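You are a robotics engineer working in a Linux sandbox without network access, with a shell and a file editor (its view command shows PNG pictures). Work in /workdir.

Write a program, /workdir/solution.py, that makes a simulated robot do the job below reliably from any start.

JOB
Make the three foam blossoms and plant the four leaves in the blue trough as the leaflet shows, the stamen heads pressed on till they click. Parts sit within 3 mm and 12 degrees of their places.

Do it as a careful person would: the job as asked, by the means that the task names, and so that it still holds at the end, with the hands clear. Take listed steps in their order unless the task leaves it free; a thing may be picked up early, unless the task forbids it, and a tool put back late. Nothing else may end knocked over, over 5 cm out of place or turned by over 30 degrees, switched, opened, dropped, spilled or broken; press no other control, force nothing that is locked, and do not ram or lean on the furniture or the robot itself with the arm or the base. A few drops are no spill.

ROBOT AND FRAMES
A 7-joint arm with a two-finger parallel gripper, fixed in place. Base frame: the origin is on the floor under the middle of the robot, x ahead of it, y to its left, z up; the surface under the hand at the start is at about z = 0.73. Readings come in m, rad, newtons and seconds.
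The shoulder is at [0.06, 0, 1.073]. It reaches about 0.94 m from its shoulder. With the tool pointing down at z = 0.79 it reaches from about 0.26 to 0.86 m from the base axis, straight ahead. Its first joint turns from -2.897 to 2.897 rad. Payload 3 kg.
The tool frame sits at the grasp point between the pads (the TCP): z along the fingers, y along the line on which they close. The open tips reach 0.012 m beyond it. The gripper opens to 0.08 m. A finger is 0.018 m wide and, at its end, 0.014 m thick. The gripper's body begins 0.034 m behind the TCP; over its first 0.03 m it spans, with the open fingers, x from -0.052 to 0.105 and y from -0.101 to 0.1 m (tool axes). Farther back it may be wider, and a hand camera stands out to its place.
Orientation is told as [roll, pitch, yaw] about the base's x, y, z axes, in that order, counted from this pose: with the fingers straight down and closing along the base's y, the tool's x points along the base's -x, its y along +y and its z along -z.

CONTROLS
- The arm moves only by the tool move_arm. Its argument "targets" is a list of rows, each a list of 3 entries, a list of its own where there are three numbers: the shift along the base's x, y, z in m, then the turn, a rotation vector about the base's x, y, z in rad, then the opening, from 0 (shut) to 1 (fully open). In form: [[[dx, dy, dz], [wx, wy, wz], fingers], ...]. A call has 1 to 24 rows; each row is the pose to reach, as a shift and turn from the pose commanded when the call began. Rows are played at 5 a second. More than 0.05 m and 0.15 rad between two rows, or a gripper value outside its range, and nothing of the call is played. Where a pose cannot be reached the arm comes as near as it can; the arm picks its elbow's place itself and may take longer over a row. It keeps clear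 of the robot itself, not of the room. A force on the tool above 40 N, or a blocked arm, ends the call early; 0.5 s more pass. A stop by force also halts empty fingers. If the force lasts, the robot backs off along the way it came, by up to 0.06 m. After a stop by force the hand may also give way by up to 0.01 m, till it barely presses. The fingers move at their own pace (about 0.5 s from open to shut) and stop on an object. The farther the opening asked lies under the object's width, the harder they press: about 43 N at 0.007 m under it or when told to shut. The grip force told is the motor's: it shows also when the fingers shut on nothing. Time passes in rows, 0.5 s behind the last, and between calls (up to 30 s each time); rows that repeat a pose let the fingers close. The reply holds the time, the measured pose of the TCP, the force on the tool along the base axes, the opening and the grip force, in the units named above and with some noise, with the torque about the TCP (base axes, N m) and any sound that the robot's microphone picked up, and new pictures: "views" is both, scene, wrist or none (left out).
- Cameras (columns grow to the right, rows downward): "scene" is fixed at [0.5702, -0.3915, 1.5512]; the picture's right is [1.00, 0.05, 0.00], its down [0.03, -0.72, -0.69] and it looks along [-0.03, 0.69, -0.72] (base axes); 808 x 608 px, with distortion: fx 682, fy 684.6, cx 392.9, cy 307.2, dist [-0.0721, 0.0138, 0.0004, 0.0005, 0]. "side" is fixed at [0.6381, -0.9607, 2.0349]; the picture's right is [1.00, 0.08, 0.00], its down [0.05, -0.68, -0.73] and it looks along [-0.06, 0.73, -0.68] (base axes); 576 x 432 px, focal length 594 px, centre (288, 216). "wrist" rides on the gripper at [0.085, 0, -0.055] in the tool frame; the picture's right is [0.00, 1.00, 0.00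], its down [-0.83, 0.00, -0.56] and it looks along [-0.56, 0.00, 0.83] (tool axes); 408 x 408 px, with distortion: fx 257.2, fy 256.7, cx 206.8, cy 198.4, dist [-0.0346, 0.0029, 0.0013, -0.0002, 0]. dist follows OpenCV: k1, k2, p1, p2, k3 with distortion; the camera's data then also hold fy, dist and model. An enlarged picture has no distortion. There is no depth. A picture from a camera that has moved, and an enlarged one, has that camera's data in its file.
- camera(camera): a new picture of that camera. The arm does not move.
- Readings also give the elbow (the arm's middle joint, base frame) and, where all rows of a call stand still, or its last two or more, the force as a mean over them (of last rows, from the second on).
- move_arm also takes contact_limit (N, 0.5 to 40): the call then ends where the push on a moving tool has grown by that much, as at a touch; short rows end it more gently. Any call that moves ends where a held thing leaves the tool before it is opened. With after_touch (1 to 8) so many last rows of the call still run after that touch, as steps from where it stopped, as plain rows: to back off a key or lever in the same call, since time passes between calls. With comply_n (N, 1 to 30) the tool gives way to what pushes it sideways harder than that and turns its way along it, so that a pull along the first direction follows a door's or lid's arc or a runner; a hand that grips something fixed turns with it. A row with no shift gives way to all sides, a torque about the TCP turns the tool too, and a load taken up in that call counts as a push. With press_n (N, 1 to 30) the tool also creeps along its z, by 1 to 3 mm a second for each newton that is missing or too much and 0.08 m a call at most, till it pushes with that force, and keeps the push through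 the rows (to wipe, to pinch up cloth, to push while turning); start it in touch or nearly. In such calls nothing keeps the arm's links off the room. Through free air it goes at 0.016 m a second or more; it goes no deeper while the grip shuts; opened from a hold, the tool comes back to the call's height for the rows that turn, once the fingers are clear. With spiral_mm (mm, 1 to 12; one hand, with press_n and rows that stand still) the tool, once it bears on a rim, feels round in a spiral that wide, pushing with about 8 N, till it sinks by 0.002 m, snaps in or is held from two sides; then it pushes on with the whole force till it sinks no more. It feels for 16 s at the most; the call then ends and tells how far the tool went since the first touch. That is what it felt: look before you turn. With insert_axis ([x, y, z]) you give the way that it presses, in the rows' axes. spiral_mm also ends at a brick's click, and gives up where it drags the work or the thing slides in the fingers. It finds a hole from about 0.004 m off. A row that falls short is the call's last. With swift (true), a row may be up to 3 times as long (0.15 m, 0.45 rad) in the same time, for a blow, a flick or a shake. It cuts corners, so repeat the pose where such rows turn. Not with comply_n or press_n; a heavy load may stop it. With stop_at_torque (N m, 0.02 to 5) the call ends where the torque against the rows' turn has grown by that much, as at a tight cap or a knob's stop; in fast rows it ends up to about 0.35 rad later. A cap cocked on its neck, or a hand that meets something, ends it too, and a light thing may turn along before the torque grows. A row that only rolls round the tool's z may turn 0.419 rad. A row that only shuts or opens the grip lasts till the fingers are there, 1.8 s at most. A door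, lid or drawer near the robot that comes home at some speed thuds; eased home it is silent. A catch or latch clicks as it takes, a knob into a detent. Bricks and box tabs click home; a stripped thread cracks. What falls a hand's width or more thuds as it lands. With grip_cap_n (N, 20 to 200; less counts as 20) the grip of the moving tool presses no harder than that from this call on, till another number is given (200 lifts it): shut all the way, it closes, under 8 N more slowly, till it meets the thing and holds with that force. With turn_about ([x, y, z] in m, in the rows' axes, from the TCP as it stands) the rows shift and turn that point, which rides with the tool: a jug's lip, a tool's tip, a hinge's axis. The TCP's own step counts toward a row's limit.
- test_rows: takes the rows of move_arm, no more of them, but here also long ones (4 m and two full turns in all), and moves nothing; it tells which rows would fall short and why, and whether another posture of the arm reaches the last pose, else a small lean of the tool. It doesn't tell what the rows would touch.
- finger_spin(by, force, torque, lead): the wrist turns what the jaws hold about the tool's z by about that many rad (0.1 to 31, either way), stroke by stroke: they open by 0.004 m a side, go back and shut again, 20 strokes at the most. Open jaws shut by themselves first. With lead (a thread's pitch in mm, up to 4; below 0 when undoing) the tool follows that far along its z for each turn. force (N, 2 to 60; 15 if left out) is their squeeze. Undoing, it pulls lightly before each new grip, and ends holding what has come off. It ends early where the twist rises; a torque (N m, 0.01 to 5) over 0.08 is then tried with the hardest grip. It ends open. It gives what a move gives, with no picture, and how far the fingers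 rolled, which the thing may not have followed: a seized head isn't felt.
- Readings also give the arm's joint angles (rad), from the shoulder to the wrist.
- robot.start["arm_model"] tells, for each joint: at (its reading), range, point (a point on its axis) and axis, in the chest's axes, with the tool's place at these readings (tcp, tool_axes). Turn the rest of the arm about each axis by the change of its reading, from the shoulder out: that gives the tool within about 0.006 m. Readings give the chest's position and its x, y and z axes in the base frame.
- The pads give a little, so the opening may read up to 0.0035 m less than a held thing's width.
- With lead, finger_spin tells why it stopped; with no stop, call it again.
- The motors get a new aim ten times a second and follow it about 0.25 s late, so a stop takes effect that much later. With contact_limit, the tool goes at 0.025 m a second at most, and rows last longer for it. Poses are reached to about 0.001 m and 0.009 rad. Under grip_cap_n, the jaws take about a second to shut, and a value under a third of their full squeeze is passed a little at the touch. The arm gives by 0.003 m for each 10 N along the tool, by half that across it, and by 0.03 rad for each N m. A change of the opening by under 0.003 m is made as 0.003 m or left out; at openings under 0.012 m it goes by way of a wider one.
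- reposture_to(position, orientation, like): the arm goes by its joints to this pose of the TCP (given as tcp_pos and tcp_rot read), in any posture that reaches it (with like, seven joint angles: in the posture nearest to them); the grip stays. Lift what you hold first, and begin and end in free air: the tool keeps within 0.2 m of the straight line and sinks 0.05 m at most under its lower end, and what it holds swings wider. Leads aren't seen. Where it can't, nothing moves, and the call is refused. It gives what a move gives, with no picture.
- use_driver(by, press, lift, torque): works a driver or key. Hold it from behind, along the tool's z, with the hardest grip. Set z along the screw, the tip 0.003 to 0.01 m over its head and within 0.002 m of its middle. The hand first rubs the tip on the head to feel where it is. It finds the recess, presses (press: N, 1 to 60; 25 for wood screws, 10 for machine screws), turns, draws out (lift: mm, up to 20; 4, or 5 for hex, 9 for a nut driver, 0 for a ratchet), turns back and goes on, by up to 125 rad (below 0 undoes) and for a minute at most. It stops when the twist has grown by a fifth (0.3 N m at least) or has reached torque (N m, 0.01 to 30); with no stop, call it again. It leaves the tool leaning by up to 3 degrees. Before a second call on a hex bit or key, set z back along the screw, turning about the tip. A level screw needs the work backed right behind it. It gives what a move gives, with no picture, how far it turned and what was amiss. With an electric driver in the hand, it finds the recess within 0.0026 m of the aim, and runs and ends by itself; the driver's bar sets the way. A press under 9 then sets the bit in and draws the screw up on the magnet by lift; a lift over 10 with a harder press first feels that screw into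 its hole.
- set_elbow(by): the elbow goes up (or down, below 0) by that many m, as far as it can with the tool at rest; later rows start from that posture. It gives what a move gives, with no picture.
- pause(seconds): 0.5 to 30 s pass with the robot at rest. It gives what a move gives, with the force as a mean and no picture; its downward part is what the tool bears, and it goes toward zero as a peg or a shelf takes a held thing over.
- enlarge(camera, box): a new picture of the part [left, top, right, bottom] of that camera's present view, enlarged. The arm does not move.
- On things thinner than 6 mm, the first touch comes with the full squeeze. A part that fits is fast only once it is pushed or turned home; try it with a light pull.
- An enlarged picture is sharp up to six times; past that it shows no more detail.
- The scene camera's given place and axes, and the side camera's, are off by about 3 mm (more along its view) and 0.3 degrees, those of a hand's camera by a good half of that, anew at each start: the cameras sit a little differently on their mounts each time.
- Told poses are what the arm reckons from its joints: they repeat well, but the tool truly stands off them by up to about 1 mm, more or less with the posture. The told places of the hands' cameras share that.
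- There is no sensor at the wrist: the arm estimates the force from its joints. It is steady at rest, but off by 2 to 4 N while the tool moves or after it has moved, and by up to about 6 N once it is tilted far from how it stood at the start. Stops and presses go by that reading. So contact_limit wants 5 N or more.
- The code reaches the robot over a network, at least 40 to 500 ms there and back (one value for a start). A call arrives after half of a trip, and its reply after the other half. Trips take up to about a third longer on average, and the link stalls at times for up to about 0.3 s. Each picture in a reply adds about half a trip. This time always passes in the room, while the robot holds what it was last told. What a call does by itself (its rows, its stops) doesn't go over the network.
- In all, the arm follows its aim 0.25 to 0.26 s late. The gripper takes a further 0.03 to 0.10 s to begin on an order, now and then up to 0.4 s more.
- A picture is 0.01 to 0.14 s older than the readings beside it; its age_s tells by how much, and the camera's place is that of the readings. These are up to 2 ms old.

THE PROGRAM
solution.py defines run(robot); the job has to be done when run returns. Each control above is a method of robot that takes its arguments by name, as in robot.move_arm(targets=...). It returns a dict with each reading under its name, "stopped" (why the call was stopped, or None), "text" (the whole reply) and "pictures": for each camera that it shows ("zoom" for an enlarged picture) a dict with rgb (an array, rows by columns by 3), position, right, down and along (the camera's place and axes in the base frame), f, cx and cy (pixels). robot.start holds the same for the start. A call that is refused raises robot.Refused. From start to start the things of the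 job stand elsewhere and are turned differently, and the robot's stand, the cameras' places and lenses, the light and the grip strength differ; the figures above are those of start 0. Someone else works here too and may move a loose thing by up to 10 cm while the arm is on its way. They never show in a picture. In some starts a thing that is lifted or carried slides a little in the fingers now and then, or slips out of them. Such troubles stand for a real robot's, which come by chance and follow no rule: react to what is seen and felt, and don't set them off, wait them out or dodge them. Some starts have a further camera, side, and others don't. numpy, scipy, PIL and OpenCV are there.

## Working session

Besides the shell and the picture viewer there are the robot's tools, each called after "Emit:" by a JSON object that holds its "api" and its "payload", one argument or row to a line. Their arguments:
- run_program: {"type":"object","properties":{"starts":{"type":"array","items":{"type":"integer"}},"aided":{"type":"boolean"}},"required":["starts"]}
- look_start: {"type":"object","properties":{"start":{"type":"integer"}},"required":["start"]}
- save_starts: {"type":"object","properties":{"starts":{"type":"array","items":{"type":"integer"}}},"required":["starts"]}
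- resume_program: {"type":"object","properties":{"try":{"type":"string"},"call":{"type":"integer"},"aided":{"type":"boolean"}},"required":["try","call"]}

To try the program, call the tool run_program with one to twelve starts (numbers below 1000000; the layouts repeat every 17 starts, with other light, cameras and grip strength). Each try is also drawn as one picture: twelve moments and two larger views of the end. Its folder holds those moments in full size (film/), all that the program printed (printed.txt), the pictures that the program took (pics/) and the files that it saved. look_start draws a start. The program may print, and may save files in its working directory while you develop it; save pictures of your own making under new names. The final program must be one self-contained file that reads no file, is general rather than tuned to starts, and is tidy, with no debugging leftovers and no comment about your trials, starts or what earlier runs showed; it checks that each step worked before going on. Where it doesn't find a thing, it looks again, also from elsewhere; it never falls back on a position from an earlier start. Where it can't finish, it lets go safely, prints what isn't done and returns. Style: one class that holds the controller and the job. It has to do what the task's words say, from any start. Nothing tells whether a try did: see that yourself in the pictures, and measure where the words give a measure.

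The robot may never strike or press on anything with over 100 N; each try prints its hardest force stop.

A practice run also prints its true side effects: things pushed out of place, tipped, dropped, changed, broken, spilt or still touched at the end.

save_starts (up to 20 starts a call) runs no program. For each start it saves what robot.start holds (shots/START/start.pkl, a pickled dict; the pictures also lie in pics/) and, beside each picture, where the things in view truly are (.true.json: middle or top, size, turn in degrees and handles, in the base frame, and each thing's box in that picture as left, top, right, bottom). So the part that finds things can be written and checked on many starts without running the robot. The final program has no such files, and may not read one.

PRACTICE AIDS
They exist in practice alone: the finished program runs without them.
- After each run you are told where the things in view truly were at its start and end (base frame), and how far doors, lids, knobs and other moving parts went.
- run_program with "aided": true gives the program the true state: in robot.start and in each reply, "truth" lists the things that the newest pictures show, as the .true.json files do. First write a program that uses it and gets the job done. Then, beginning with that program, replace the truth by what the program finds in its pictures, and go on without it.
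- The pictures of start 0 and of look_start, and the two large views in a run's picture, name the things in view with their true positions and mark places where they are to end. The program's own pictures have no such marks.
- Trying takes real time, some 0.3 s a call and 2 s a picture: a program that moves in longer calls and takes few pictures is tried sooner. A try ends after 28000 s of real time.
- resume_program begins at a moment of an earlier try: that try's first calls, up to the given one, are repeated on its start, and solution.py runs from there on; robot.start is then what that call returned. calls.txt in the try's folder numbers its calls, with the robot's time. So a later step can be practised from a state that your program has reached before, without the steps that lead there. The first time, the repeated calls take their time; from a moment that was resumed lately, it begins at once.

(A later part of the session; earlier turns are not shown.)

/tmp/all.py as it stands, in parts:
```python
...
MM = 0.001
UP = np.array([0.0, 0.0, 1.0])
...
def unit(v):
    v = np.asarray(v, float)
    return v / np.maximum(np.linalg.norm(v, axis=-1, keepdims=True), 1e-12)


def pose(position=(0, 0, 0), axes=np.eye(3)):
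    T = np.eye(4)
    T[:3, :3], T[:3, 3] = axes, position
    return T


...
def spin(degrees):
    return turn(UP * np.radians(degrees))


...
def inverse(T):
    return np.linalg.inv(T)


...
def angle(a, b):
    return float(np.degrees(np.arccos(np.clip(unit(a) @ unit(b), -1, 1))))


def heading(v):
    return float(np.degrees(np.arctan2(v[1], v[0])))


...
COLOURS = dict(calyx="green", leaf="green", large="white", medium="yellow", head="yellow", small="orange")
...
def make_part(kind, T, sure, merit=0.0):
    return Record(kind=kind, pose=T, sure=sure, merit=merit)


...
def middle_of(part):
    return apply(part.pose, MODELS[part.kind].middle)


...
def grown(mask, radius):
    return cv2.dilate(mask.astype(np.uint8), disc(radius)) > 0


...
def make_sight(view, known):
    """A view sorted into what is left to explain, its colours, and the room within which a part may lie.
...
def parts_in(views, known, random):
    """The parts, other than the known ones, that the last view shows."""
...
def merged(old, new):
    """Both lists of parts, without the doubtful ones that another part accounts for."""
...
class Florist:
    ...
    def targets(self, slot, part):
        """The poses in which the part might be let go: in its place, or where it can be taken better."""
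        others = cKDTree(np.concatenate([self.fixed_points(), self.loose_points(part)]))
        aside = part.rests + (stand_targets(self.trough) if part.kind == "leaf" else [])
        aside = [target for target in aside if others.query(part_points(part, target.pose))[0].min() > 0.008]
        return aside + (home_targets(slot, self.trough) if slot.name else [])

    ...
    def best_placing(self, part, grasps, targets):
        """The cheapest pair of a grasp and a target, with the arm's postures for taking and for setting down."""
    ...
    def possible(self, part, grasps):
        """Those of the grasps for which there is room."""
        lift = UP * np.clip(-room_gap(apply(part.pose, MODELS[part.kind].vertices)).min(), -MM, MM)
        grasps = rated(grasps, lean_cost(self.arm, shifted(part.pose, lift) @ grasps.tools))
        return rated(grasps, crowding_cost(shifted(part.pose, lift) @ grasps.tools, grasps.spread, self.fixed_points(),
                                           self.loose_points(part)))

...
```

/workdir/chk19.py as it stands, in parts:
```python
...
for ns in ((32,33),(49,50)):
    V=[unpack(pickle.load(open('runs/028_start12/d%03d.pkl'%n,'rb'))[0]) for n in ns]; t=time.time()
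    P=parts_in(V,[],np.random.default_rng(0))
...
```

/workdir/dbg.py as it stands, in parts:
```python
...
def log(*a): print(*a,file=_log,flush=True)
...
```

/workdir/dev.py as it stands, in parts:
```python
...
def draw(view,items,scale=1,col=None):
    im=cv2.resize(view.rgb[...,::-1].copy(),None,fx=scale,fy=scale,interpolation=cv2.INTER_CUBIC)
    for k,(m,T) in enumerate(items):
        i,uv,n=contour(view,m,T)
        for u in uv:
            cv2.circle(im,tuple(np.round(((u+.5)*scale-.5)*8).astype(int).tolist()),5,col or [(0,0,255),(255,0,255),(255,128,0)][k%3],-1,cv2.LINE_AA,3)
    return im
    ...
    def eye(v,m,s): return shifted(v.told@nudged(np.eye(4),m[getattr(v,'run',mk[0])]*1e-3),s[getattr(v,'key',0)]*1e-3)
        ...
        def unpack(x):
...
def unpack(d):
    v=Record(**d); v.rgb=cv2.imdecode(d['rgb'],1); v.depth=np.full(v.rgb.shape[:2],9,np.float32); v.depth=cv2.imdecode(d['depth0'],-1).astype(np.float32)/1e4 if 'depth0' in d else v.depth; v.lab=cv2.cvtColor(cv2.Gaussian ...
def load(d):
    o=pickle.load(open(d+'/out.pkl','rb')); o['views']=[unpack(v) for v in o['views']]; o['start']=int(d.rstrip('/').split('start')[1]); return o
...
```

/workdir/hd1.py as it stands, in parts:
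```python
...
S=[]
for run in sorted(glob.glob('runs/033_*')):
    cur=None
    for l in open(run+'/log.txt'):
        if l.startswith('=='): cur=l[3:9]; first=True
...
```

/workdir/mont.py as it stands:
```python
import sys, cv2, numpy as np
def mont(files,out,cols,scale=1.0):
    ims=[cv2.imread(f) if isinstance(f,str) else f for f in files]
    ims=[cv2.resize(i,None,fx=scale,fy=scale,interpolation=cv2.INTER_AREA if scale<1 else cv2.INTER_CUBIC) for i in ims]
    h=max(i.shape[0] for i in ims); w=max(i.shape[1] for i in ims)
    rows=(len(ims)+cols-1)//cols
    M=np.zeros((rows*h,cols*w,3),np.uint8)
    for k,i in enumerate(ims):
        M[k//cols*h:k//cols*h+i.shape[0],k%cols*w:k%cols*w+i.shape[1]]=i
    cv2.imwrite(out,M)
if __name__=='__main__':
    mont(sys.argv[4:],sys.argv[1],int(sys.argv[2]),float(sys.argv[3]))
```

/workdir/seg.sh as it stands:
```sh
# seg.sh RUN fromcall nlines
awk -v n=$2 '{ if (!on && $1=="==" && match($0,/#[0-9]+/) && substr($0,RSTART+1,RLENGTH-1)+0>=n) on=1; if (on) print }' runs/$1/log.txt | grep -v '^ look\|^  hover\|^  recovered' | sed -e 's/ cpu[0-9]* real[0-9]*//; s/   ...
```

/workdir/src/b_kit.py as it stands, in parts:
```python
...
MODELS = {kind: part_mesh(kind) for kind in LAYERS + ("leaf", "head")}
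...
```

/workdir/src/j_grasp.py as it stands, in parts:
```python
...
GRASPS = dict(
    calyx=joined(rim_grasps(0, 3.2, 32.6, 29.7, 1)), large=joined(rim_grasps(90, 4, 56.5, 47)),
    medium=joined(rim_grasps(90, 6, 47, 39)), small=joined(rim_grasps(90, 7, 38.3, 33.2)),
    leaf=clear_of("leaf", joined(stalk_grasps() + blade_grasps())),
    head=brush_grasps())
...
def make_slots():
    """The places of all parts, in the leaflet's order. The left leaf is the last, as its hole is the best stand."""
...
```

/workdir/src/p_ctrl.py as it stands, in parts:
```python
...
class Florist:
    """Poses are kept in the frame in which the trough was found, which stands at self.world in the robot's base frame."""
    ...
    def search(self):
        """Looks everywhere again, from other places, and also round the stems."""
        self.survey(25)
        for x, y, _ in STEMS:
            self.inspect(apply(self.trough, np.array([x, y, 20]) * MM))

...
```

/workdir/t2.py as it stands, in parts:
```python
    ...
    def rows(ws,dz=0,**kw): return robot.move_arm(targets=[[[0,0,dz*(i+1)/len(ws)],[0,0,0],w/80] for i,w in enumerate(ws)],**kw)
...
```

```bash
cd /workdir && cat > chk10.py <<'P'
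from dev import *
import multiprocessing as mp,re
def one(d):
    cv2.setNumThreads(1); loose=[]; rng=np.random.default_rng(0)
    for k in range(1,12):
        v=unpack(pickle.load(open(d+'/d%03d.pkl'%k,'rb'))[0])
        loose=merged(loose,parts_in([v],[make_part('stems',np.eye(4),True)]+[p for p in loose if p.sure],rng))
    old=[l for l in open(d+'/log.txt') if l.startswith('survey')][0]
    return '%s old %s new %s clues %d'%(d[-7:],re.findall(r'\d+',old),[sum(p.kind==k and p.sure for p in loose) for k in COLOURS],sum(not p.sure for p in loose))
for r in mp.Pool(2).map(one,sorted(glob.glob('runs/033_*')),1): print(r.replace("'",""))
P
export OMP_NUM_THREADS=1 OPENBLAS_NUM_THREADS=1; time python chk10.py 2>&1 | tail -14; grep -n "^ look2\|^==" runs/033_start24/log.txt | tail -7 | cut -c1-200;  grep -n "^ look2\|^==" runs/033_start23/log.txt | tail -7 | cut -c1-200
```

```text
start20 old [3, 4, 2, 3, 3, 3, 1] new [3, 4, 2, 3, 3, 3] clues 1
start21 old [3, 4, 3, 3, 3, 3, 0] new [3, 4, 3, 3, 3, 3] clues 0
start22 old [3, 4, 3, 3, 3, 3, 0] new [3, 4, 3, 3, 3, 3] clues 0
start23 old [3, 4, 3, 3, 3, 3, 1] new [3, 4, 3, 3, 3, 3] clues 1
start24 old [3, 4, 2, 3, 3, 3, 1] new [3, 4, 2, 3, 3, 3] clues 1
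start25 old [4, 4, 3, 3, 3, 3, 0] new [4, 4, 3, 3, 3, 3] clues 0
start26 old [3, 4, 3, 3, 3, 3, 0] new [3, 4, 3, 3, 3, 3] clues 0
start27 old [3, 4, 3, 3, 3, 3, 1] new [3, 4, 3, 3, 3, 3] clues 1
start28 old [3, 3, 64, 2, 2, 3, 3, 6] new [3, 3, np.int64(2), 2, 3, 3] clues 7
start30 old [3, 3, 2, 2, 3, 3, 4] new [3, 3, 2, 2, 3, 3] clues 4
start31 old [3, 2, 2, 3, 3, 3, 5] new [3, 2, 2, 3, 3, 3] clues 5
start32 old [3, 4, 3, 3, 3, 3, 1] new [3, 4, 3, 3, 3, 3] clues 1
404:== stamen head of blossom 2 cpu205 real2222 #1482 t1876 tcp[ 73.4  11.2 131.5] ln17 w0.0 g16.7 F[ 3.3 -0.6  3.8]
406: look2 0.5s [-96.  24.  20.]  ['d210', 'd211']
407: look2 0.4s [-1. 24. 20.]  ['d212', 'd213']
408: look2 0.4s [94. 24. 20.]  ['d214', 'd215']
410: look2 0.4s [-96.  24.  20.]  ['d227', 'd228']
411: look2 0.4s [-1. 24. 20.]  ['d229', 'd230']
412: look2 0.4s [94. 24. 20.]  ['d231', 'd232']
356: look2 6.0s [-7. 41. 69.] head?[-25 -27] head?[17 10] medium?[-37  13] ['d236', 'd237']
357: look2 2.7s [-37.  13.  25.] small[-141  -90] head?[-32 -38] medium?[-50   4] head?[17 10] head?[  6 -22] ['d238', 'd239']
358: look2 0.4s [-32. -38.  13.] small[  -4 -121] medium?[-50   4] ['d240', 'd241']
359: look2 3.8s [17. 10. 71.] small[  -4 -121] small[-141  -90] medium?[-50   4] head?[-5 -1] ['d242', 'd243']
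360: look2 0.4s [-50.   4.  20.]  ['d244', 'd245']
361: look2 5.1s [-5. -1. 61.] head?[-9 43] head?[-57  37] ['d246', 'd247']
362: look2 0.4s [-57.  37.  13.] head?[-9 43] ['d248', 'd249']
real	2m9.437s
user	4m3.670s
sys	0m6.250s
```

```bash
cd /workdir && cat > chk11.py <<'P'
from dev import *
import multiprocessing as mp,re
def one(a):
    run,s,ks=a; cv2.setNumThreads(1); d='runs/033_start%d'%run; st=pickle.load(open(d+'/s%04d.pkl'%s,'rb')); t=time.time()
    V=[unpack(pickle.load(open(d+'/d%03d.pkl'%k,'rb'))[0]) for k in ks]
    known=[make_part('stems',st['trough'],True),*st['planted'].values()]+[p for p in st['loose'] if p.sure and p.pose[2,3]<0]
    P=parts_in(V,known,np.random.default_rng(0)); s=make_sight(V[-1],known)
    im=draw(V[-1],[(MODELS[p.kind],p.pose) for p in P]); im[grown(s.left,1)&~s.left]=(255,255,0)
    return '%d %s %.0fs '%(run,ks,time.time()-t)+'; '.join('%s%s %s t%.0f m%.0f'%(p.kind,'' if p.sure else '?',np.round(middle_of(p)/MM),angle(p.pose[:3,2],UP),p.merit) for p in P),im
J=[(24,1482,(210,211)),(24,1482,(212,213)),(24,1482,(214,215)),(24,1482,(229,230)),(23,1413,(236,237)),(23,1413,(242,243))]
for run,s in ((22,2143),(26,1771)):
    L=[l for l in open('runs/033_start%d/log.txt'%run) if l.startswith(' look2')]
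    x={22:0,26:-95}[run]
    J+=[(run,s,tuple(int(k) for k in re.findall(r"d(\d+)",l))) for l in L[-12:] if abs(float(re.search(r'\[ *(-?[\d.]+)',l)[1])-x)<4 and ' 20.]' in l][:2]
R=mp.Pool(2).map(one,J,1)
for r in R: print(r[0])
mont([cv2.resize(r[1],None,fx=.75,fy=.75) for r in R],'v/a.png',5)
P
export OMP_NUM_THREADS=1 OPENBLAS_NUM_THREADS=1; time python chk11.py 2>&1 | tail -14
```

```text
24 (210, 211) 1s 
24 (212, 213) 4s head [ 3. 20. 90.] t37 m340
24 (214, 215) 5s small? [92. 24. 69.] t48 m255; head? [101.  12.  62.] t165 m124
24 (229, 230) 6s head? [ 2. 19. 91.] t52 m348; head? [-12.  11.  79.] t105 m74
23 (236, 237) 5s medium [ 1. 23. 74.] t0 m4513
23 (242, 243) 5s medium [ 1. 23. 74.] t0 m4882
22 (311, 312) 4s head? [-1. 11. 78.] t157 m237
22 (328, 329) 4s head? [-1. 11. 78.] t159 m226
26 (250, 251) 5s head? [-105.   30.   58.] t140 m314; head? [-73.  19.  12.] t135 m43; head? [-110.   15.   44.] t9 m55
26 (272, 273) 1s 
real	0m21.462s
user	0m38.477s
sys	0m1.126s
```

View /workdir/v/a.png

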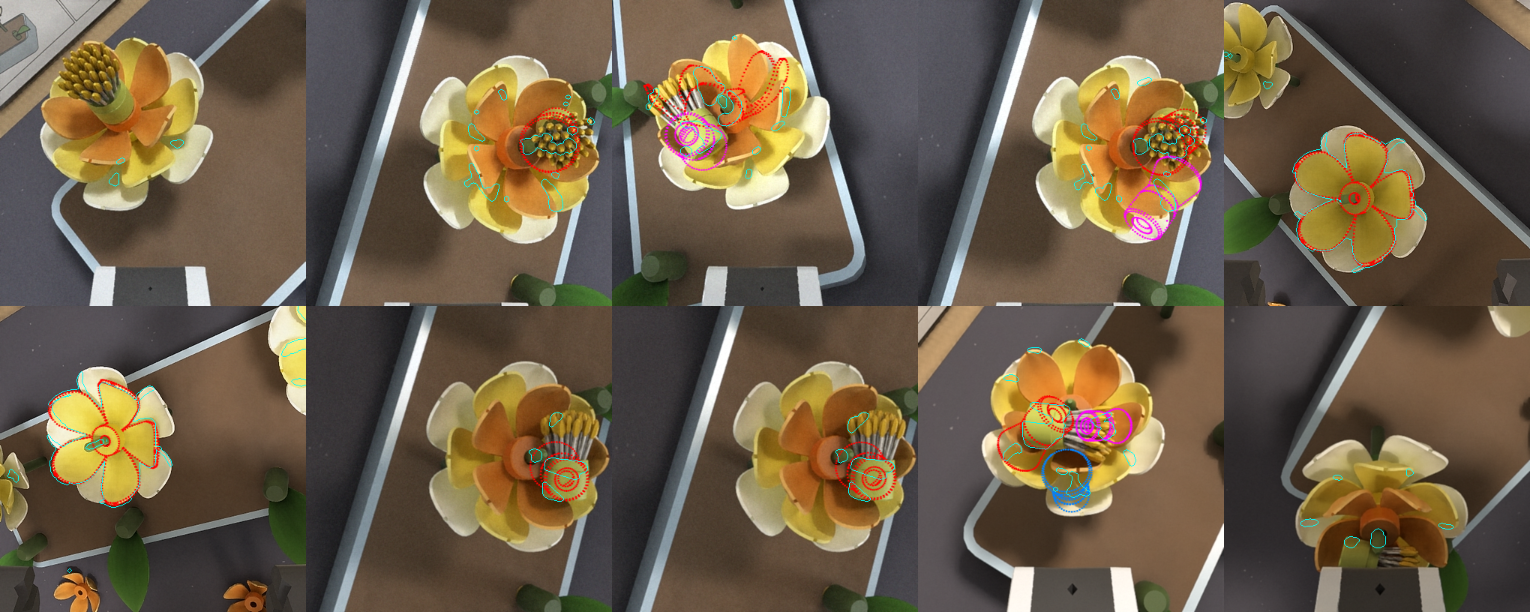

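```bash
cd /workdir && sh seg.sh 033_start27 178 75 | sed 's/ F\[.*//; s/yaw//g; s/xyz//g' | grep -v "lower\|^ slack" | cut -c1-150
```

```text
== leaf 3 #178 ln3 w21.4 g0.1
 plan 0.6s [219.1 114.3 -33.9] -84.9 tilt91.4 -> rest [-326.1 -96.2 -32. ] -60.0 tilt90.0 c18.4 G [47.6 -9. 26. ] th84 ln30 w2
 !! take the leaf is not where it was | #196 ln30 w17.6 g0.1
== leaf 3 #197 ln30 w17.6 g0.0
 plan 0.9s [271.6 102.5 -33.8] -87.6 tilt89.7 -> rest [-305.3 -84.1 -31.8] -60.0 tilt90.0 c17.4 G [35.7 10.7 25. ] th80 ln21 w2
 held moved27.4 [38.7 14.2 18.8] [271.4 110.4 30.5] -85.8 tilt94.0 fit0.63 n50 d031 #219 ln21 w3.5 g21.6
 held moved10.2 [43.9 14.3 13. ] [-306.7 -78.6 -17.4] -58.9 tilt88.8 fit0.65 n50 d032 #224 ln12 w3.5 g20.7
 held moved24.6 [31.9 14.9 28.1] [-297.3 -98.8 -32.6] -63.4 tilt86.0 fit0.66 n50 d033 #229 ln23 w3.8 g22.1
 held moved6.6 [29.8 14.5 32.5] [-304.6 -85.5 -27.3] -58.1 tilt89.4 fit0.69 n50 d034 #234 ln14 w3.5 g20.9
 held moved7.8 [26.5 13.2 36.6] [-304.6 -88. -28.1] -63.8 tilt81.0 fit0.74 n50 d035 #239 ln16 w3.5 g20.4
 held moved0.9 [26.7 13.1 36.3] [-119.2 -31.5 23.5] 97.0 tilt15.4 fit0.79 n50 d036 #247 ln50 w3.5 g20.3
 held moved1.7 [27.1 13.7 36.1] [-122.9 -30.4 10.1] 96.8 tilt18.8 fit0.77 n50 d037 #254 ln49 w3.5 g20.8
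 stop 255  4: touch
== leaf 3 #257 ln49 w16.0 g0.2
 plan 3.3s [-111.2 -52.4 15.8] 113.7 tilt132.1 -> rest [121.5 -152. -28. ] 180.0 tilt90.0 c20.8 G [2.3 6.4 -4.1] th130 ln41 w12
 held moved2.3 [1.8 0. 7.3] [-111.3 -52.7 61.7] 108.4 tilt131.9 fit0.89 n2 sq0.40 d040 #282 ln41 w6.1 g22.6
 held moved0.2 [1.8 0. 7.3] [121.1 -151.7 -18.7] 179.9 tilt90.2 fit0.86 n2 sq0.41 d041 #289 ln40 w6.1 g22.4
== leaf 3 #293 ln40 w21.1 g0.0
 plan 0.7s [121. -152.9 -34. ] -173.9 tilt78.2 -> stand [-124.3 -30.1 8.5] 99.9 tilt5.0 c8.1 G [1.5 8.4 3.5] th80 ln2 w12
 held moved1.8 [-2.3 0. 10.6] [121.4 -153.9 9.5] -173.4 tilt77.2 fit0.94 n2 sq0.37 d044 #318 ln2 w6.4 g22.1
 held moved1.1 [-2.1 0. 9.9] [-125.1 -30.1 25.1] 100.8 tilt1.4 fit0.94 n2 sq0.37 d045 #325 ln79 w6.4 g22.4
 stop 329  3: touch
 held moved0.8 [-1.7 0. 9.3] [-125.1 -30.2 25.8] 99.9 tilt0.9 fit0.94 n2 sq0.38 d046 #331 ln80 w6.4 g22.4
 held moved0.9 [-1.3 0. 8.8] [-122.9 -29.8 25.5] 100.3 tilt6.2 fit0.95 n2 sq0.38 d047 #336 ln76 w6.4 g22.7
 stop 340  3: touch
 held moved0.5 [-1. 0. 8.4] [-123.7 -31.2 25.2] 100.0 tilt5.2 fit0.96 n2 sq0.38 d048 #342 ln77 w6.4 g22.6
 held moved0.1 [-1.1 0. 8.4] [-121.7 -30. 25.4] 100.1 tilt5.3 fit0.96 n2 sq0.39 d049 #345 ln77 w6.4 g21.8
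 stop 349  3: touch
 held moved0.9 [-1.5 0. 8.7] [-123.1 -31.7 24.2] 101.5 tilt5.4 fit0.98 n2 sq0.40 d050 #351 ln77 w6.4 g22.1
 held moved0.3 [-1.7 0. 8.9] [-119.8 -30.8 23.7] 99.7 tilt9.0 fit0.95 n2 sq0.39 d051 #354 ln73 w6.4 g22.3
 stop 357  4: touch
 held moved0.3 [-1.6 0. 8.7] [-120.1 -29.1 24.8] 99.4 tilt8.8 fit0.96 n2 sq0.39 d052 #359 ln74 w6.4 g22.5
 held moved0.1 [-1.5 0. 8.7] [-121.3 -30.6 24.6] 99.5 tilt9.2 fit0.97 n2 sq0.39 d053 #362 ln73 w6.4 g21.9
 stop 366  4: touch
 held moved0.0 [-1.5 0. 8.6] [-121.1 -30.4 24. ] 100.0 tilt8.8 fit0.97 n2 sq0.40 d054 #368 ln74 w6.4 g22.2
 held moved0.1 [-1.5 0. 8.7] [-121. -30.6 24.9] 99.5 tilt8.9 fit0.96 n2 sq0.39 d055 #371 ln74 w6.4 g22.2
 stop 374  4: touch
 held moved0.2 [-1.4 0. 8.6] [-124.1 -30.5 25.6] 99.9 tilt8.8 fit0.96 n2 sq0.40 d056 #376 ln74 w6.4 g22.3
 !! put the leaf keeps missing its place | #376 ln74 w6.4 g22.3
== leaf 3 #387 ln34 w21.4 g0.1
 plan 0.9s [-311.8 -99.8 -33.3] 94.7 tilt73.4 -> stand [-124.2 -30.1 8.8] 99.9 tilt5.0 c7.9 G [0. 8.5 3.5] th80 ln7 w12
 held moved1.3 [-0.6 0. 8.8] [-310.4 -99.5 12.9] 95.0 tilt74.1 fit0.98 n2 sq0.40 d060 #408 ln7 w6.1 g21.7
 held moved0.1 [-0.6 0. 8.9] [-121.9 -31. 24.8] 100.1 tilt5.3 fit0.97 n2 sq0.40 d061 #413 ln76 w6.1 g21.4
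 stop 416  4: touch
 held moved0.1 [-0.6 0. 8.8] [-121.8 -30. 24.1] 100.1 tilt4.9 fit0.98 n2 sq0.40 d062 #418 ln77 w6.1 g22.4
 held moved0.3 [-0.7 0. 8.9] [-122.7 -30.6 25.1] 99.7 tilt4.8 fit0.97 n2 sq0.39 d063 #421 ln76 w6.1 g21.6
 stop 425  4: touch
 held moved0.1 [-0.7 0. 8.9] [-124.9 -30.5 24.8] 100.2 tilt4.9 fit0.97 n2 sq0.39 d064 #427 ln76 w6.1 g22.2
 held moved0.0 [-0.7 0. 8.9] [-122.6 -30.4 24.7] 99.7 tilt4.9 fit0.97 n2 sq0.40 d065 #430 ln77 w6.1 g22.2
 stop 436  3: touch
 held moved0.1 [-0.6 0. 8.8] [-123.4 -31.5 25.2] 100.0 tilt4.6 fit0.96 n2 sq0.40 d066 #438 ln77 w6.1 g22.2
 held moved0.0 [-0.6 0. 8.8] [-122.9 -29.9 25.6] 100.0 tilt5.4 fit0.96 n2 sq0.39 d067 #441 ln76 w6.1 g22.3
 stop 444  4: touch
```

```bash
cd /workdir && python mont.py v/a.png 3 1.0 runs/033_start27/d044.jpg runs/033_start27/d045.jpg runs/033_start27/d047.jpg runs/033_start27/d061.jpg runs/033_start27/d033.jpg runs/033_start27/d036.jpg; sh seg.sh 033_start27 293 12 | grep "slack\|lower"; grep -n "hover\|stop 329" runs/033_start27/log.txt | sed -n 4,9p
```

```text
 slack [0.1 0.1 -0.2] fit0.92
 lower False #331 ln80 w6.4 g22.4 F[-2.3 3.5 1.6]
 slack [-0.1 0.2 -0.1] fit0.92
52:  hover rest xyz[ 121.5 -152.   -28. ] yaw180.0 tilt90.0
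60:  hover stand xyz[-124.9  -29.9    7.4] yaw100.0 tilt0.0
61:    stop 329 stopped in row 3: the force on the tool changed by as much as was asked; the commanded pos
66:  hover stand xyz[-125.3  -29.9    8.7] yaw99.9 tilt5.0
72:  hover stand xyz[-124.4  -31.2    9.4] yaw99.9 tilt5.0
78:  hover stand xyz[-123.7  -28.8    8.8] yaw99.8 tilt9.0
```

View /workdir/v/a.png

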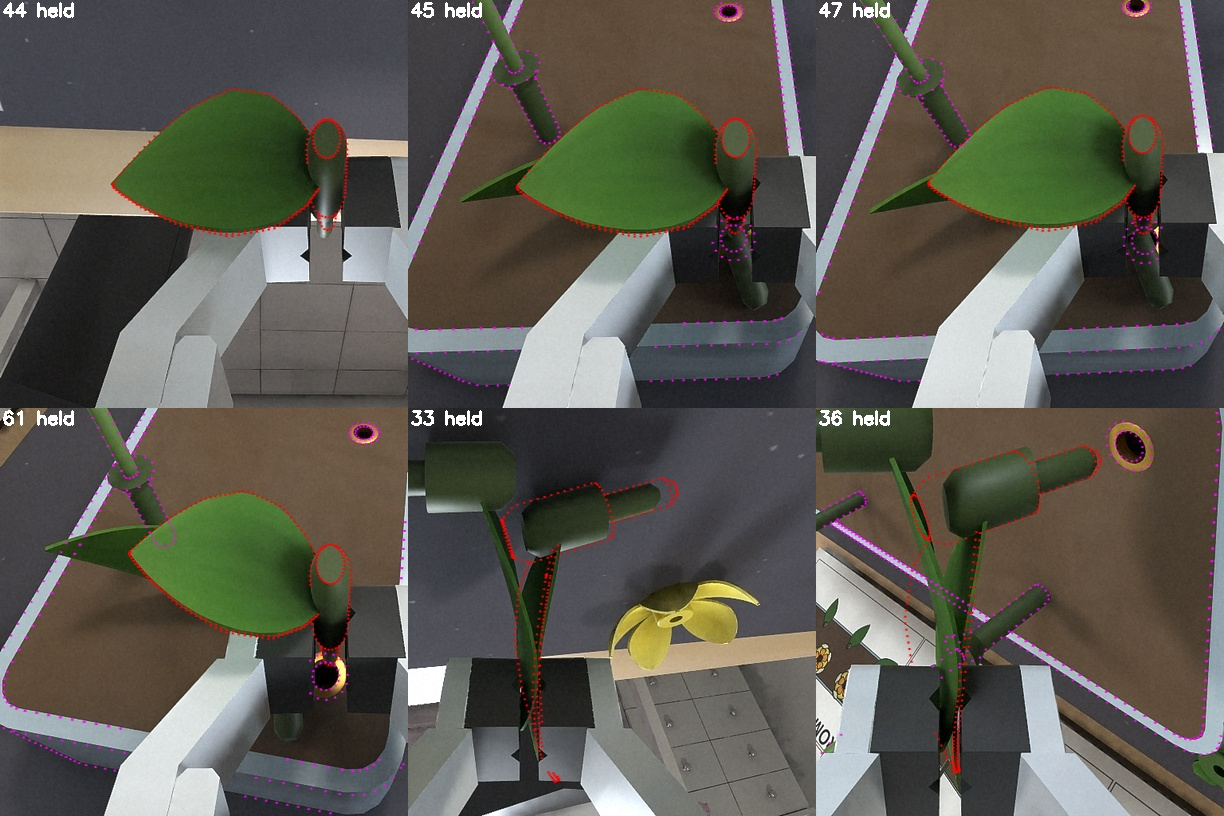

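```bash
cd /workdir && sh seg.sh 033_start27 1061 40 | sed 's/ F\[.*//; s/yaw//g; s/xyz//g' | grep "plan\|!!" | cut -c1-150 | head -12; echo; sh seg.sh 033_start28 137 200 | sed 's/ F\[.*//; s/yaw//g; s/xyz//g; s/ n[0-9]* sq[0-9.]*//' | grep -v "lower\|^ slack\|^==" | cut -c1-150 | head -44
```

```text
 plan 0.7s [123.7 -156.6 -34. ] 126.6 tilt77.9 -> rest [-213.8 -76.1 -31.8] -120.0 tilt90.0 c16.9 G [31.6 13.2 23.8] th85 ln13 w2
 plan 1.4s [-207. -90.4 -34.3] -176.5 tilt90.2 -> rest [-294.7 -115.9 -31.8] 120.0 tilt90.0 c16.5 G [2.5 6.8 1.6] th90 ln1 w12
 plan 1.5s [-276.7 -108.8 -34. ] -169.1 tilt90.1 -> rest [-218.5 -92. -31.8] 180.0 tilt90.0 c16.4 G [2.5 6.8 1.6] th90 ln1 w12
 plan 1.2s [-215.3 -90.3 -34.2] -169.1 tilt90.0 -> rest [-321.5 -88. -31.8] 0.0 tilt90.0 c16.2 G [2.5 6.8 1.6] th90 ln1 w12
 plan 1.6s [-298.1 -111.2 -34.3] -179.9 tilt90.3 -> rest [-213.8 -76.1 -31.8] -120.0 tilt90.0 c15.7 G [39.4 13.8 24.8] th89 ln11 w2
 plan 1.3s [-225.8 -90.9 -34.2] 177.3 tilt90.4 -> rest [-293.8 -96.1 -31.8] -120.0 tilt90.0 c16.5 G [2.9 8. 1.1] th100 ln10 w12
 plan 1.4s [-298.8 -111.3 -34.3] -180.0 tilt90.5 -> rest [-213.8 -76.1 -31.8] -120.0 tilt90.0 c16.3 G [14.8 13.8 18.1] th94 ln30 w2

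 plan 1.5s [312.2 -167. -34.5] 116.4 tilt91.0 -> stand [-124.3 -30.1 8.3] 99.9 tilt5.0 c7.7 G [2.9 8. 3.5] th80 ln11 w12
 held moved2.5 [-0.8 0. 10.4] [313. -165.6 9.3] 117.3 tilt88.7 fit0.90 d014 #159 ln11 w6.5 g18.8
 held moved3.8 [0.2 0. 7.7] [-124.3 -30.2 26.6] 99.2 tilt9.6 fit0.91 d015 #165 ln73 w6.5 g19.4
 held moved3.5 [-0.6 0. 10.1] [259. -66.6 -25. ] 1.6 tilt85.3 fit0.88 d016 #171 ln7 w6.5 g19.6
 held moved4.1 [0.5 0. 7.3] [-125. -29.3 26.9] 100.4 tilt9.8 fit0.89 d017 #177 ln73 w6.5 g19.6
 held moved4.0 [-0.6 0. 10. ] [258.5 -66.8 -25.2] 1.6 tilt85.0 fit0.89 d018 #183 ln7 w6.5 g19.0
 held moved4.2 [0.5 0. 7.1] [-124.9 -30. 27.6] 100.5 tilt10.1 fit0.93 d019 #189 ln73 w6.5 g19.5
 held moved1.4 [0.1 -0. 8. ] [259. -67.2 -24.2] 0.8 tilt88.0 fit0.90 d020 #195 ln7 w6.5 g19.1
 stop 200  3: touch
 plan 1.4s [260.7 -66.9 -34.4] 1.0 tilt89.8 -> stand [-124.3 -30.1 8.3] 99.9 tilt5.0 c8.0 G [2.9 8. 3.5] th80 ln10 w12
 held moved1.4 [-0.9 0. 11. ] [259.2 -67.3 9.2] -1.0 tilt90.6 fit0.89 d023 #224 ln10 w6.5 g19.1
 held moved4.7 [0.8 0. 7.7] [-125.1 -29.8 27.6] 99.7 tilt9.7 fit0.90 d024 #230 ln76 w6.5 g18.3
 held moved3.8 [-0.1 0. 10.3] [259.3 -127.2 -25.6] 1.8 tilt84.8 fit0.86 d025 #236 ln5 w6.5 g18.7
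 held moved3.6 [0.5 0. 7.8] [-124.1 -30.1 26.6] 100.2 tilt9.8 fit0.90 d026 #242 ln75 w6.5 g18.9
 held moved3.7 [-0.3 0. 10.4] [258.6 -126.8 -25.4] 1.9 tilt85.0 fit0.88 d027 #248 ln5 w6.5 g18.8
 held moved3.6 [0.5 0. 7.9] [-124.7 -30.1 26.2] 100.8 tilt9.6 fit0.93 d028 #254 ln75 w6.5 g18.3
 held moved3.7 [-0.4 0. 10.4] [259.2 -126.6 -24.7] 1.2 tilt85.8 fit0.88 d029 #260 ln6 w6.5 g18.5
 plan 5.0s [379.6 -201.5 -40.3] -55.0 tilt91.2 -> stand [-125. -29.3 8.3] -160.1 tilt5.0 c11.2 G [5.6 9.6 3.5] th80 ln14 w12
 stop 297  5: touch
 !! take the fingers met something beside the leaf | #298 ln14 w21.5 g0.0
 plan 1.4s [261.6 -128.6 -34.5] 0.2 tilt90.6 -> stand [-124.3 -30.1 8.3] 99.9 tilt5.0 c7.6 G [2.9 8. 3.5] th80 ln11 w12
 stop 313  6: touch
 !! take the fingers met something beside the leaf | #314 ln11 w21.5 g0.0
 plan 0.6s [369.5 145.3 -25.6] 136.8 tilt159.8 -> rest [-298.1 -69.3 -17.5] -173.5 tilt130.0 c22.5 G [-1.5 -4.1 -1.9] th160 ln39 w12
 held moved7.5 [1.8 0. 2.6] [367.8 143.7 19.3] 141.7 tilt145.4 fit0.91 d044 #353 ln40 w6.7 g19.9
 held moved1.3 [2.7 0. 2.1] [279.4 -72. -8.6] 137.6 tilt160.6 fit0.88 d045 #358 ln25 w6.7 g19.9
 stop 363  3: touch
 plan 4.3s [284. -69.7 -22.5] 130.6 tilt171.4 -> rest [-314.4 -96.4 -22.5] 116.5 tilt110.0 c20.6 G [0. 4.3 -1.9] th160 ln21 w12
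 held moved5.7 [-1.7 0. 2.5] [284.9 -69. 24.2] 122.7 tilt169.9 fit0.77 d048 #391 ln22 w6.5 g19.4
 held moved1.3 [-2.3 0. 3. ] [-337.6 -151.2 -13.8] 177.3 tilt110.6 fit0.84 d049 #397 ln55 w6.7 g19.3
 plan 1.5s [-333.4 -156. -35.7] 176.5 tilt92.2 -> stand [-124.3 -30.1 8.2] 99.9 tilt5.0 c8.2 G [3.4 9.3 3.5] th80 ln12 w12
 held moved3.0 [-0.1 -0. 9.4] [-335.3 -154.7 11.5] 177.2 tilt93.7 fit0.80 d052 #426 ln11 w6.5 g18.4
 held moved3.3 [1.2 0. 7.5] [-124. -29.4 27. ] 95.1 tilt5.7 fit0.90 d053 #432 ln77 w6.5 g18.3
 held moved3.8 [0.1 0. 10.1] [-315.8 -96.6 -25.7] 121.7 tilt84.8 fit0.85 d054 #438 ln7 w6.5 g18.4
 held moved3.0 [0.8 0. 8.1] [-124.3 -30.2 25.6] 100.4 tilt8.8 fit0.93 d055 #444 ln73 w6.5 g18.3
 held moved2.6 [0.2 0. 9.8] [-315.8 -96.3 -24.8] 121.4 tilt86.5 fit0.84 d056 #450 ln8 w6.5 g18.5
 held moved3.9 [1.4 0. 7.1] [-124.6 -30.3 27.3] 99.6 tilt9.5 fit0.92 d057 #456 ln74 w6.5 g18.4
 held moved3.6 [0.4 0. 9.6] [-327.5 -82.4 -26.2] 61.3 tilt86.1 fit0.91 d058 #462 ln7 w6.5 g18.3
 plan 1.5s [-325.9 -82.9 -32.9] 60.3 tilt90.5 -> stand [-124.3 -30.1 8.3] 99.9 tilt5.0 c7.6 G [2.9 8. 3.5] th80 ln11 w12
 held moved2.4 [0.4 0. 10.4] [-324.4 -84.5 10.4] 60.3 tilt89.9 fit0.84 d061 #485 ln11 w6.3 g21.6
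 held moved4.7 [1.9 0. 7.1] [-124.7 -30.2 27.6] 99.8 tilt10.1 fit0.89 d062 #491 ln74 w6.3 g21.8
 held moved4.1 [0.5 0. 9.9] [-355.6 -156.2 -24.9] 121.5 tilt85.5 fit0.86 d063 #497 ln6 w6.3 g21.6
 held moved3.8 [1.8 0. 7.2] [-119.2 -30.7 26.4] 98.7 tilt20.2 fit0.88 d064 #502 ln64 w6.3 g21.5
 held moved2.2 [1.2 0. 8.8] [-355.8 -156.6 -24.4] 121.2 tilt87.4 fit0.85 d065 #507 ln6 w6.3 g21.8
```

```bash
cd /workdir && python mont.py v/a.png 4 0.95 runs/033_start28/d016.jpg runs/033_start28/d017.jpg runs/033_start28/d061.jpg runs/033_start28/d062.jpg; sed -n 1,25p off.py | cut -c1-220; grep -n "^== leaf 2\|^ look2" runs/033_start27/log.txt | sed -n '16,24p' | cut -c1-170
```

```text
from dev import *
class Fake:
    def __init__(s,start): s.start=pickle.load(open(f'/workdir/shots/{start%17}/start.pkl','rb'))
def florist(start):
    w,L=pickle.load(open('/workdir/layouts.pkl','rb'))[start]
    f=Florist(Fake(start)); f.set_world(w,f.robot.start); f.loose=[Record(**q) for q in L]; x={7:2,8:2,11:-41,15:16}.get(start%17,-20); f.leaflet=LEAFLET+np.array([[x-6,x+6],[0,0],[0,0]])*MM; return f
def desc(T): return 'xyz%s yaw%.0f tilt%.0f'%(np.round(T[:3,3]/MM),heading(T[:3,0]),angle(T[:3,2],UP))
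def one(start):
    f=florist(start); out=[]; slots=make_slots(); n=0
    for k,p in enumerate(f.loose):
        if p.kind not in KINDS: continue
        ss=[s for s in slots if s.kind==p.kind]; slot=ss[n%len(ss)]; n+=1; t=time.time(); T0=p.pose; txt='%d %s %s'%(start,p.kind,desc(p.pose)); worst=0
        f.planted={s.name:make_part(s.kind,s.pose,True) for s in slots[:slots.index(slot)]}
        keep=f.loose; done={s.kind for s in slots[:slots.index(ss[0])]}; f.loose=[q for q in keep if q.kind not in done]
        for step in range(4):
            try:
                r=f.plan(p,slot); G=r.grasp.tools; worst=max(worst,r.cost)
                txt+=' -> %s %s c%.1f th%.0f ln%.0f w%.0f'%(r.target.role,np.round(r.target.pose[:3,3]/MM).astype(int),r.cost,angle(G[:3,2],-UP),angle((p.pose@G)[:3,2],-UP),r.grasp.width/MM)
            except Trouble as e: txt+=' !! %s'%e; worst=99; break
            if r.target.role=='home': break
            p.pose=r.target.pose
            if r.target.role=='rest':
                if p.kind=='leaf': sd=np.sign(p.pose[2,1]); p.pose=p.pose@spin(sd*20-np.degrees(np.arcsin(p.pose[2,0]))*sd)
                p.pose=shifted(p.pose,-UP*room_gap(apply(p.pose,MODELS[p.kind].vertices)).min())
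        p.pose=T0; f.loose=keep
255: look2 2.9s [-350.  -46.  -20.] medium[-280  -27] leaf[-352  -46] ['d134', 'd135']
267: look2 2.7s [-321. -114.  -20.] medium[-244 -151] leaf[-321 -116] large?[-376 -122] ['d143', 'd144']
274: look2 2.7s [-231.  -66.  -23.] leaf[-233  -67] ['d147', 'd148']
284: look2 5.0s [-60. -23.  16.] leaf[-63 -28] small[ -36 -104] leaf?[-111  -11] large?[ -35 -192] ['d153', 'd154']
294:== leaf 2 cpu214 real1890 #1061 t1498 tcp[ 53.3 -21.3  48.3] ln1 w21.4 g0.0 F[-1.6  2.1  1.7]
295: look2 2.8s [ 118. -134.  -20.] small[ 42 -90] leaf[ 113 -134] ['d159', 'd160']
302:== leaf 2 cpu222 real1945 #1100 t1556 tcp[-254.7  -60.1   32.9] ln21 w15.7 g0.1 F[0.1 1.2 1. ]
303: look2 2.9s [-241.  -87.  -23.] medium[-244 -151] medium[-280  -27] leaf[-230  -87] ['d164', 'd165']
311:== leaf 2 cpu233 real2008 #1142 t1615 tcp[-285.1 -108.8   12.5] ln10 w21.4 g0.1 F[ 0.2  1.9 -0.1]
```

View /workdir/v/a.png

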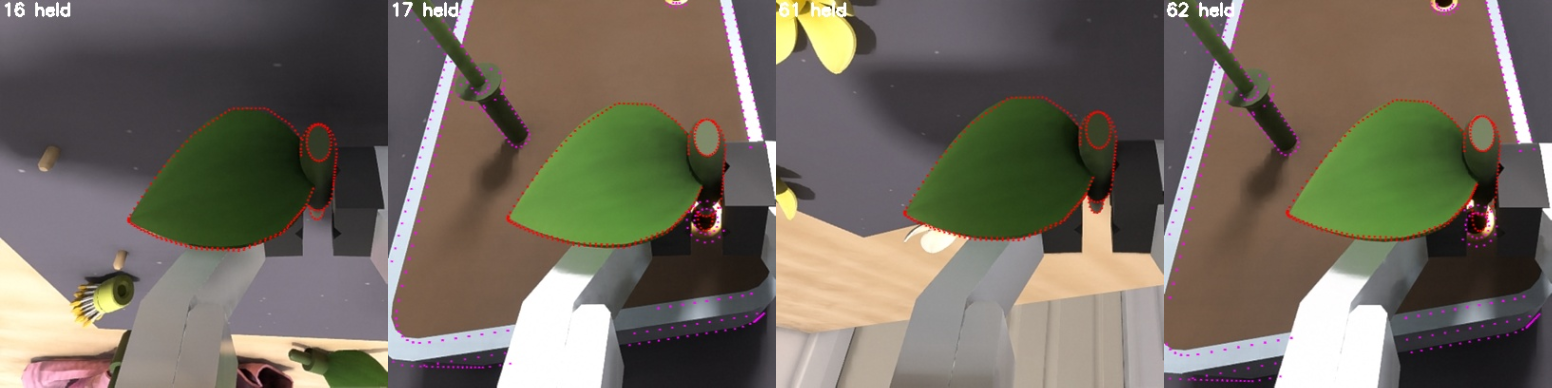

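```bash
cd /workdir && cat > chk12.py <<'P'
from dev import *
import re
def tip(run,d):
    v,Ts=pickle.load(open('%s/%s.pkl'%(run,d),'rb')); T=inverse(v['tool'])@Ts[0]; U=T[:3,:3]@np.linalg.inv(Ts[0][:3,:3])
    a=unit(T[:3,2]*[1,0,1]); return (T[:3,3]-16*MM*a)/MM,np.degrees(np.arctan2(a[2],a[0]))
for run in sorted(glob.glob('runs/033_*')) if len(sys.argv)<2 else sys.argv[1:]:
    cur=None;rows=[]
    for l in open(run+'/log.txt'):
        if l.startswith('=='): cur=l[3:7]; H=[]; row=None; touch=False
        if cur!='leaf': continue
        m=re.search(r'held moved.* fit([\d.]+) .* (d\d+)',l)
        if m: H.append((m[2],float(m[1])))
        if l.startswith('  hover stand'): hv=len(H)-1; pos=np.array(re.search(r'xyz\[(.*?)\]',l)[1].split(),float); st=True; touch=False
        elif l.startswith('  hover'): st=False
        if 'changed by as much' in l: touch=True
        if l.startswith('  lower') and st:
            t0,a0=tip(run,H[0][0]); t1,a1=tip(run,H[hv][0])
            if row is None: row=['%.1f(%.2f)'%(t0[2],H[0][1])]; rows.append(row)
            row.append('%+.1f%s'%(t1[2]-t0[2],'H' if 'True' in l else 'T' if touch else 'v'))
    print(run[-2:],' | '.join(' '.join(r) for r in rows)[:420])
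P
python chk12.py
```

```text
20 36.1(0.88) +0.1H | 18.9(0.94) +0.1H | 11.7(0.98) -0.0H | 31.7(0.92) -0.0H
21 10.7(0.91) -1.3T -1.8H | 11.6(0.96) +0.8H | 11.5(0.88) +0.3H | 13.0(0.91) +0.2H | 31.2(0.90) -0.0H
22 16.0(0.91) -0.2H | 13.6(0.74) -0.2T | 14.1(0.93) -2.0T | 31.7(0.95) +0.2H | 12.5(0.93) +0.7v -0.7T -1.1H | 31.6(0.94) +0.2T +0.1T -0.0T -0.1T -0.3H | 13.8(0.75) +0.1H
23 16.9(0.86) +1.8T -1.4H | 10.9(0.93) -0.1H | 15.4(0.88) +1.8H | 30.9(0.92) +0.1H | 31.1(0.93) -0.0H | 16.9(0.90) +0.0H
24 10.2(0.79) -0.7H | 37.4(0.72) -0.1H | 18.5(0.80) -10.9T | 11.3(0.88) -1.9v -1.7H
25 12.2(0.89) -0.7H | 10.9(0.88) +0.4T -2.5T -1.2H | 11.5(0.77) +3.6v +1.3H | 25.5(0.95) +0.3H | 13.1(0.92) +0.5H
26 11.7(0.89) -0.1H | 11.4(0.91) -0.1H | 11.4(0.89) +1.0T +1.8T +1.6T +1.3H | 31.5(0.93) +0.0H | 34.5(0.97) +0.3H | 11.7(0.87) -0.8H | 25.1(0.93) -0.1H
27 28.8(0.94) -0.1H | 25.5(0.63) +26.5H | 13.7(0.94) -0.7T -2.5T -3.2T -2.7T -3.0T -3.0T | 11.4(0.98) -0.0T +0.0T -0.0T -0.1T -0.0T -0.0T | 15.5(0.85) -1.3T | 11.9(0.94) +0.3T +0.5T +0.7T +0.6T +0.2T +0.1T | 14.4(0.87) -0.8T | 14.1(0.92) -1.0T | 11.6(0.69) +3.3H | 7.0(0.84) +0.7H | 26.9(0.96) +0.0H | 11.5(0.95) +0.0H
28 13.3(0.84) -3.4T | 12.5(0.88) -4.5T | 21.4(0.78) -1.8T +3.6T -1.5T -3.4T | 14.3(0.84) -2.1T -4.7T -3.4T -1.9H
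30 11.2(0.78) -4.2T -1.7H | 12.2(0.79) -4.7T -1.5v -1.2H | 12.4(0.91) -1.1T -0.3H | 31.3(0.90) +0.2H
31 16.2(0.82) -1.8H | 12.5(0.78) -4.4T -2.2H | 14.7(0.89) -0.5H
32 15.7(0.83) -5.3T -1.8H | 14.9(0.91) -1.8T | 11.5(0.84) -4.0T -3.1H | 15.2(0.92) +0.1H
```

```bash
cd /workdir && cat > st.py <<'P'
from dev import *
def desc(T): return 'xyz%s yaw%.0f tilt%.0f'%(np.round(T[:3,3]/MM),heading(T[:3,0]),angle(T[:3,2],UP))
class Fake:
    def __init__(s,run): s.start=pickle.load(open('runs/%s/start.pkl'%run,'rb'))
def state(run,n):
    f=Florist(Fake(run)); r=f.reply; vars(f).update(pickle.load(open('runs/%s/s%04d.pkl'%(run,n),'rb'))); f.reply=r; return f
def say(r,p):
    if not r: return print('  none')
    G=r.grasp.tools; print('  ->',r.target.role,desc(r.target.pose),'c%.1f th%.0f ln%.0f w%.0f'%(r.cost,angle(G[:3,2],-UP),angle((p.pose@G)[:3,2],-UP),r.grasp.width/MM),np.round(G[:3,3]/MM,1))
P
cat > q1.py <<'P'
from st import *
f=state('033_start27',1142); slot=make_slots()[2]
print(desc(f.trough),f.arm.points[0]/MM,[(k,desc(p.pose)) for k,p in f.planted.items()])
for p in f.loose:
    if p.kind=='leaf' or p.pose[2,3]>-.025: print(p.kind,p.sure,desc(p.pose),'roll',np.round(p.pose[2,:2],2))
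p=min([p for p in f.loose if p.kind=='leaf'],key=lambda p:abs(p.pose[0,3]+.28))
p.pose=pose(np.array([-276.7,-108.8,-34])*MM)@spin(-169.1-heading(p.pose[:3,0]))@pose(axes=p.pose[:3,:3])
p.rests=[]; T=f.targets(Record(name=None),p); print(len(T),'targets')
G=f.possible(p,GRASPS['leaf']); print(len(G.cost),'grasps; th',np.unique(np.round(np.degrees(np.arccos(-G.tools[G.width>.01,2,2])))))
say(f.best_placing(p,G,T),p)
f.loose=[p]; T=f.targets(Record(name=None),p); G=f.possible(p,GRASPS['leaf']); print(len(T),len(G.cost)); say(f.best_placing(p,G,T),p)
P
export OMP_NUM_THREADS=1 OPENBLAS_NUM_THREADS=1; python q1.py
```

```text
xyz[8. 4. 0.] yaw-1 tilt0 [ -78.6103 -701.2711  297.067 ] [('leaf 4', 'xyz[133. -29.   0.] yaw-31 tilt5'), ('leaf 3', 'xyz[ 53. -28.   1.] yaw-77 tilt4')]
leaf False xyz[-135.  -11.    3.] yaw0 tilt0 roll [0. 0.]
leaf True xyz[-278. -113.  -32.] yaw180 tilt90 roll [0.35 0.94]
143 targets
224 grasps; th [ 60.  70.  80.  90. 100. 110. 130.]
  -> stand xyz[-39. -24.   8.] yaw-122 tilt16 c16.7 th60 ln30 w12 [ 3.9 10.7  4. ]
319 228
  -> stand xyz[-37. -25.   9.] yaw179 tilt5 c8.8 th70 ln20 w12 [3.2 8.9 3.9]
```

```bash
cd /workdir && grep -h "fingers met" runs/033_start28/log.txt | sed 's/.*|//' | tr -s ' '; python mont.py v/a.png 3 0.9 $(grep -h "fingers met" runs/033_start28/log.txt | sed 's/.* \(d[0-9]*\)$/runs\/033_start28\/\1.jpg/' | head -6)
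```

```text
 #298 t417 tcp[ 376.3 -214.6 3.8] ln14 w21.5 g0.0 F[ 1.1 -0.6 -1. ] fit0.76 n1 sq-0.00 d035
 #314 t440 tcp[ 260.2 -139. 8.1] ln11 w21.5 g0.0 F[-0.1 0.1 0.8] fit0.74 n1 sq-0.00 d038
 #611 t850 tcp[-344.2 -152.1 9.6] ln11 w20.5 g0.0 F[ 0.4 -0.1 -1.2] fit0.84 n1 sq-0.00 d081
 #666 t926 tcp[-322.1 -75.6 7.9] ln11 w21.5 g0.0 F[ 0.6 0.6 -0.7] fit0.71 n1 sq-0.00 d088
 #688 t954 tcp[ 258.3 -137.4 8.2] ln11 w21.5 g0.1 F[ 0.3 -1.1 0.8] fit0.82 n1 sq-0.00 d091
 #1131 t1556 tcp[258.7 -55.8 8.9] ln11 w20.5 g0.0 F[ 1. -1.1 -1. ] fit0.84 n1 sq-0.00 d159
```

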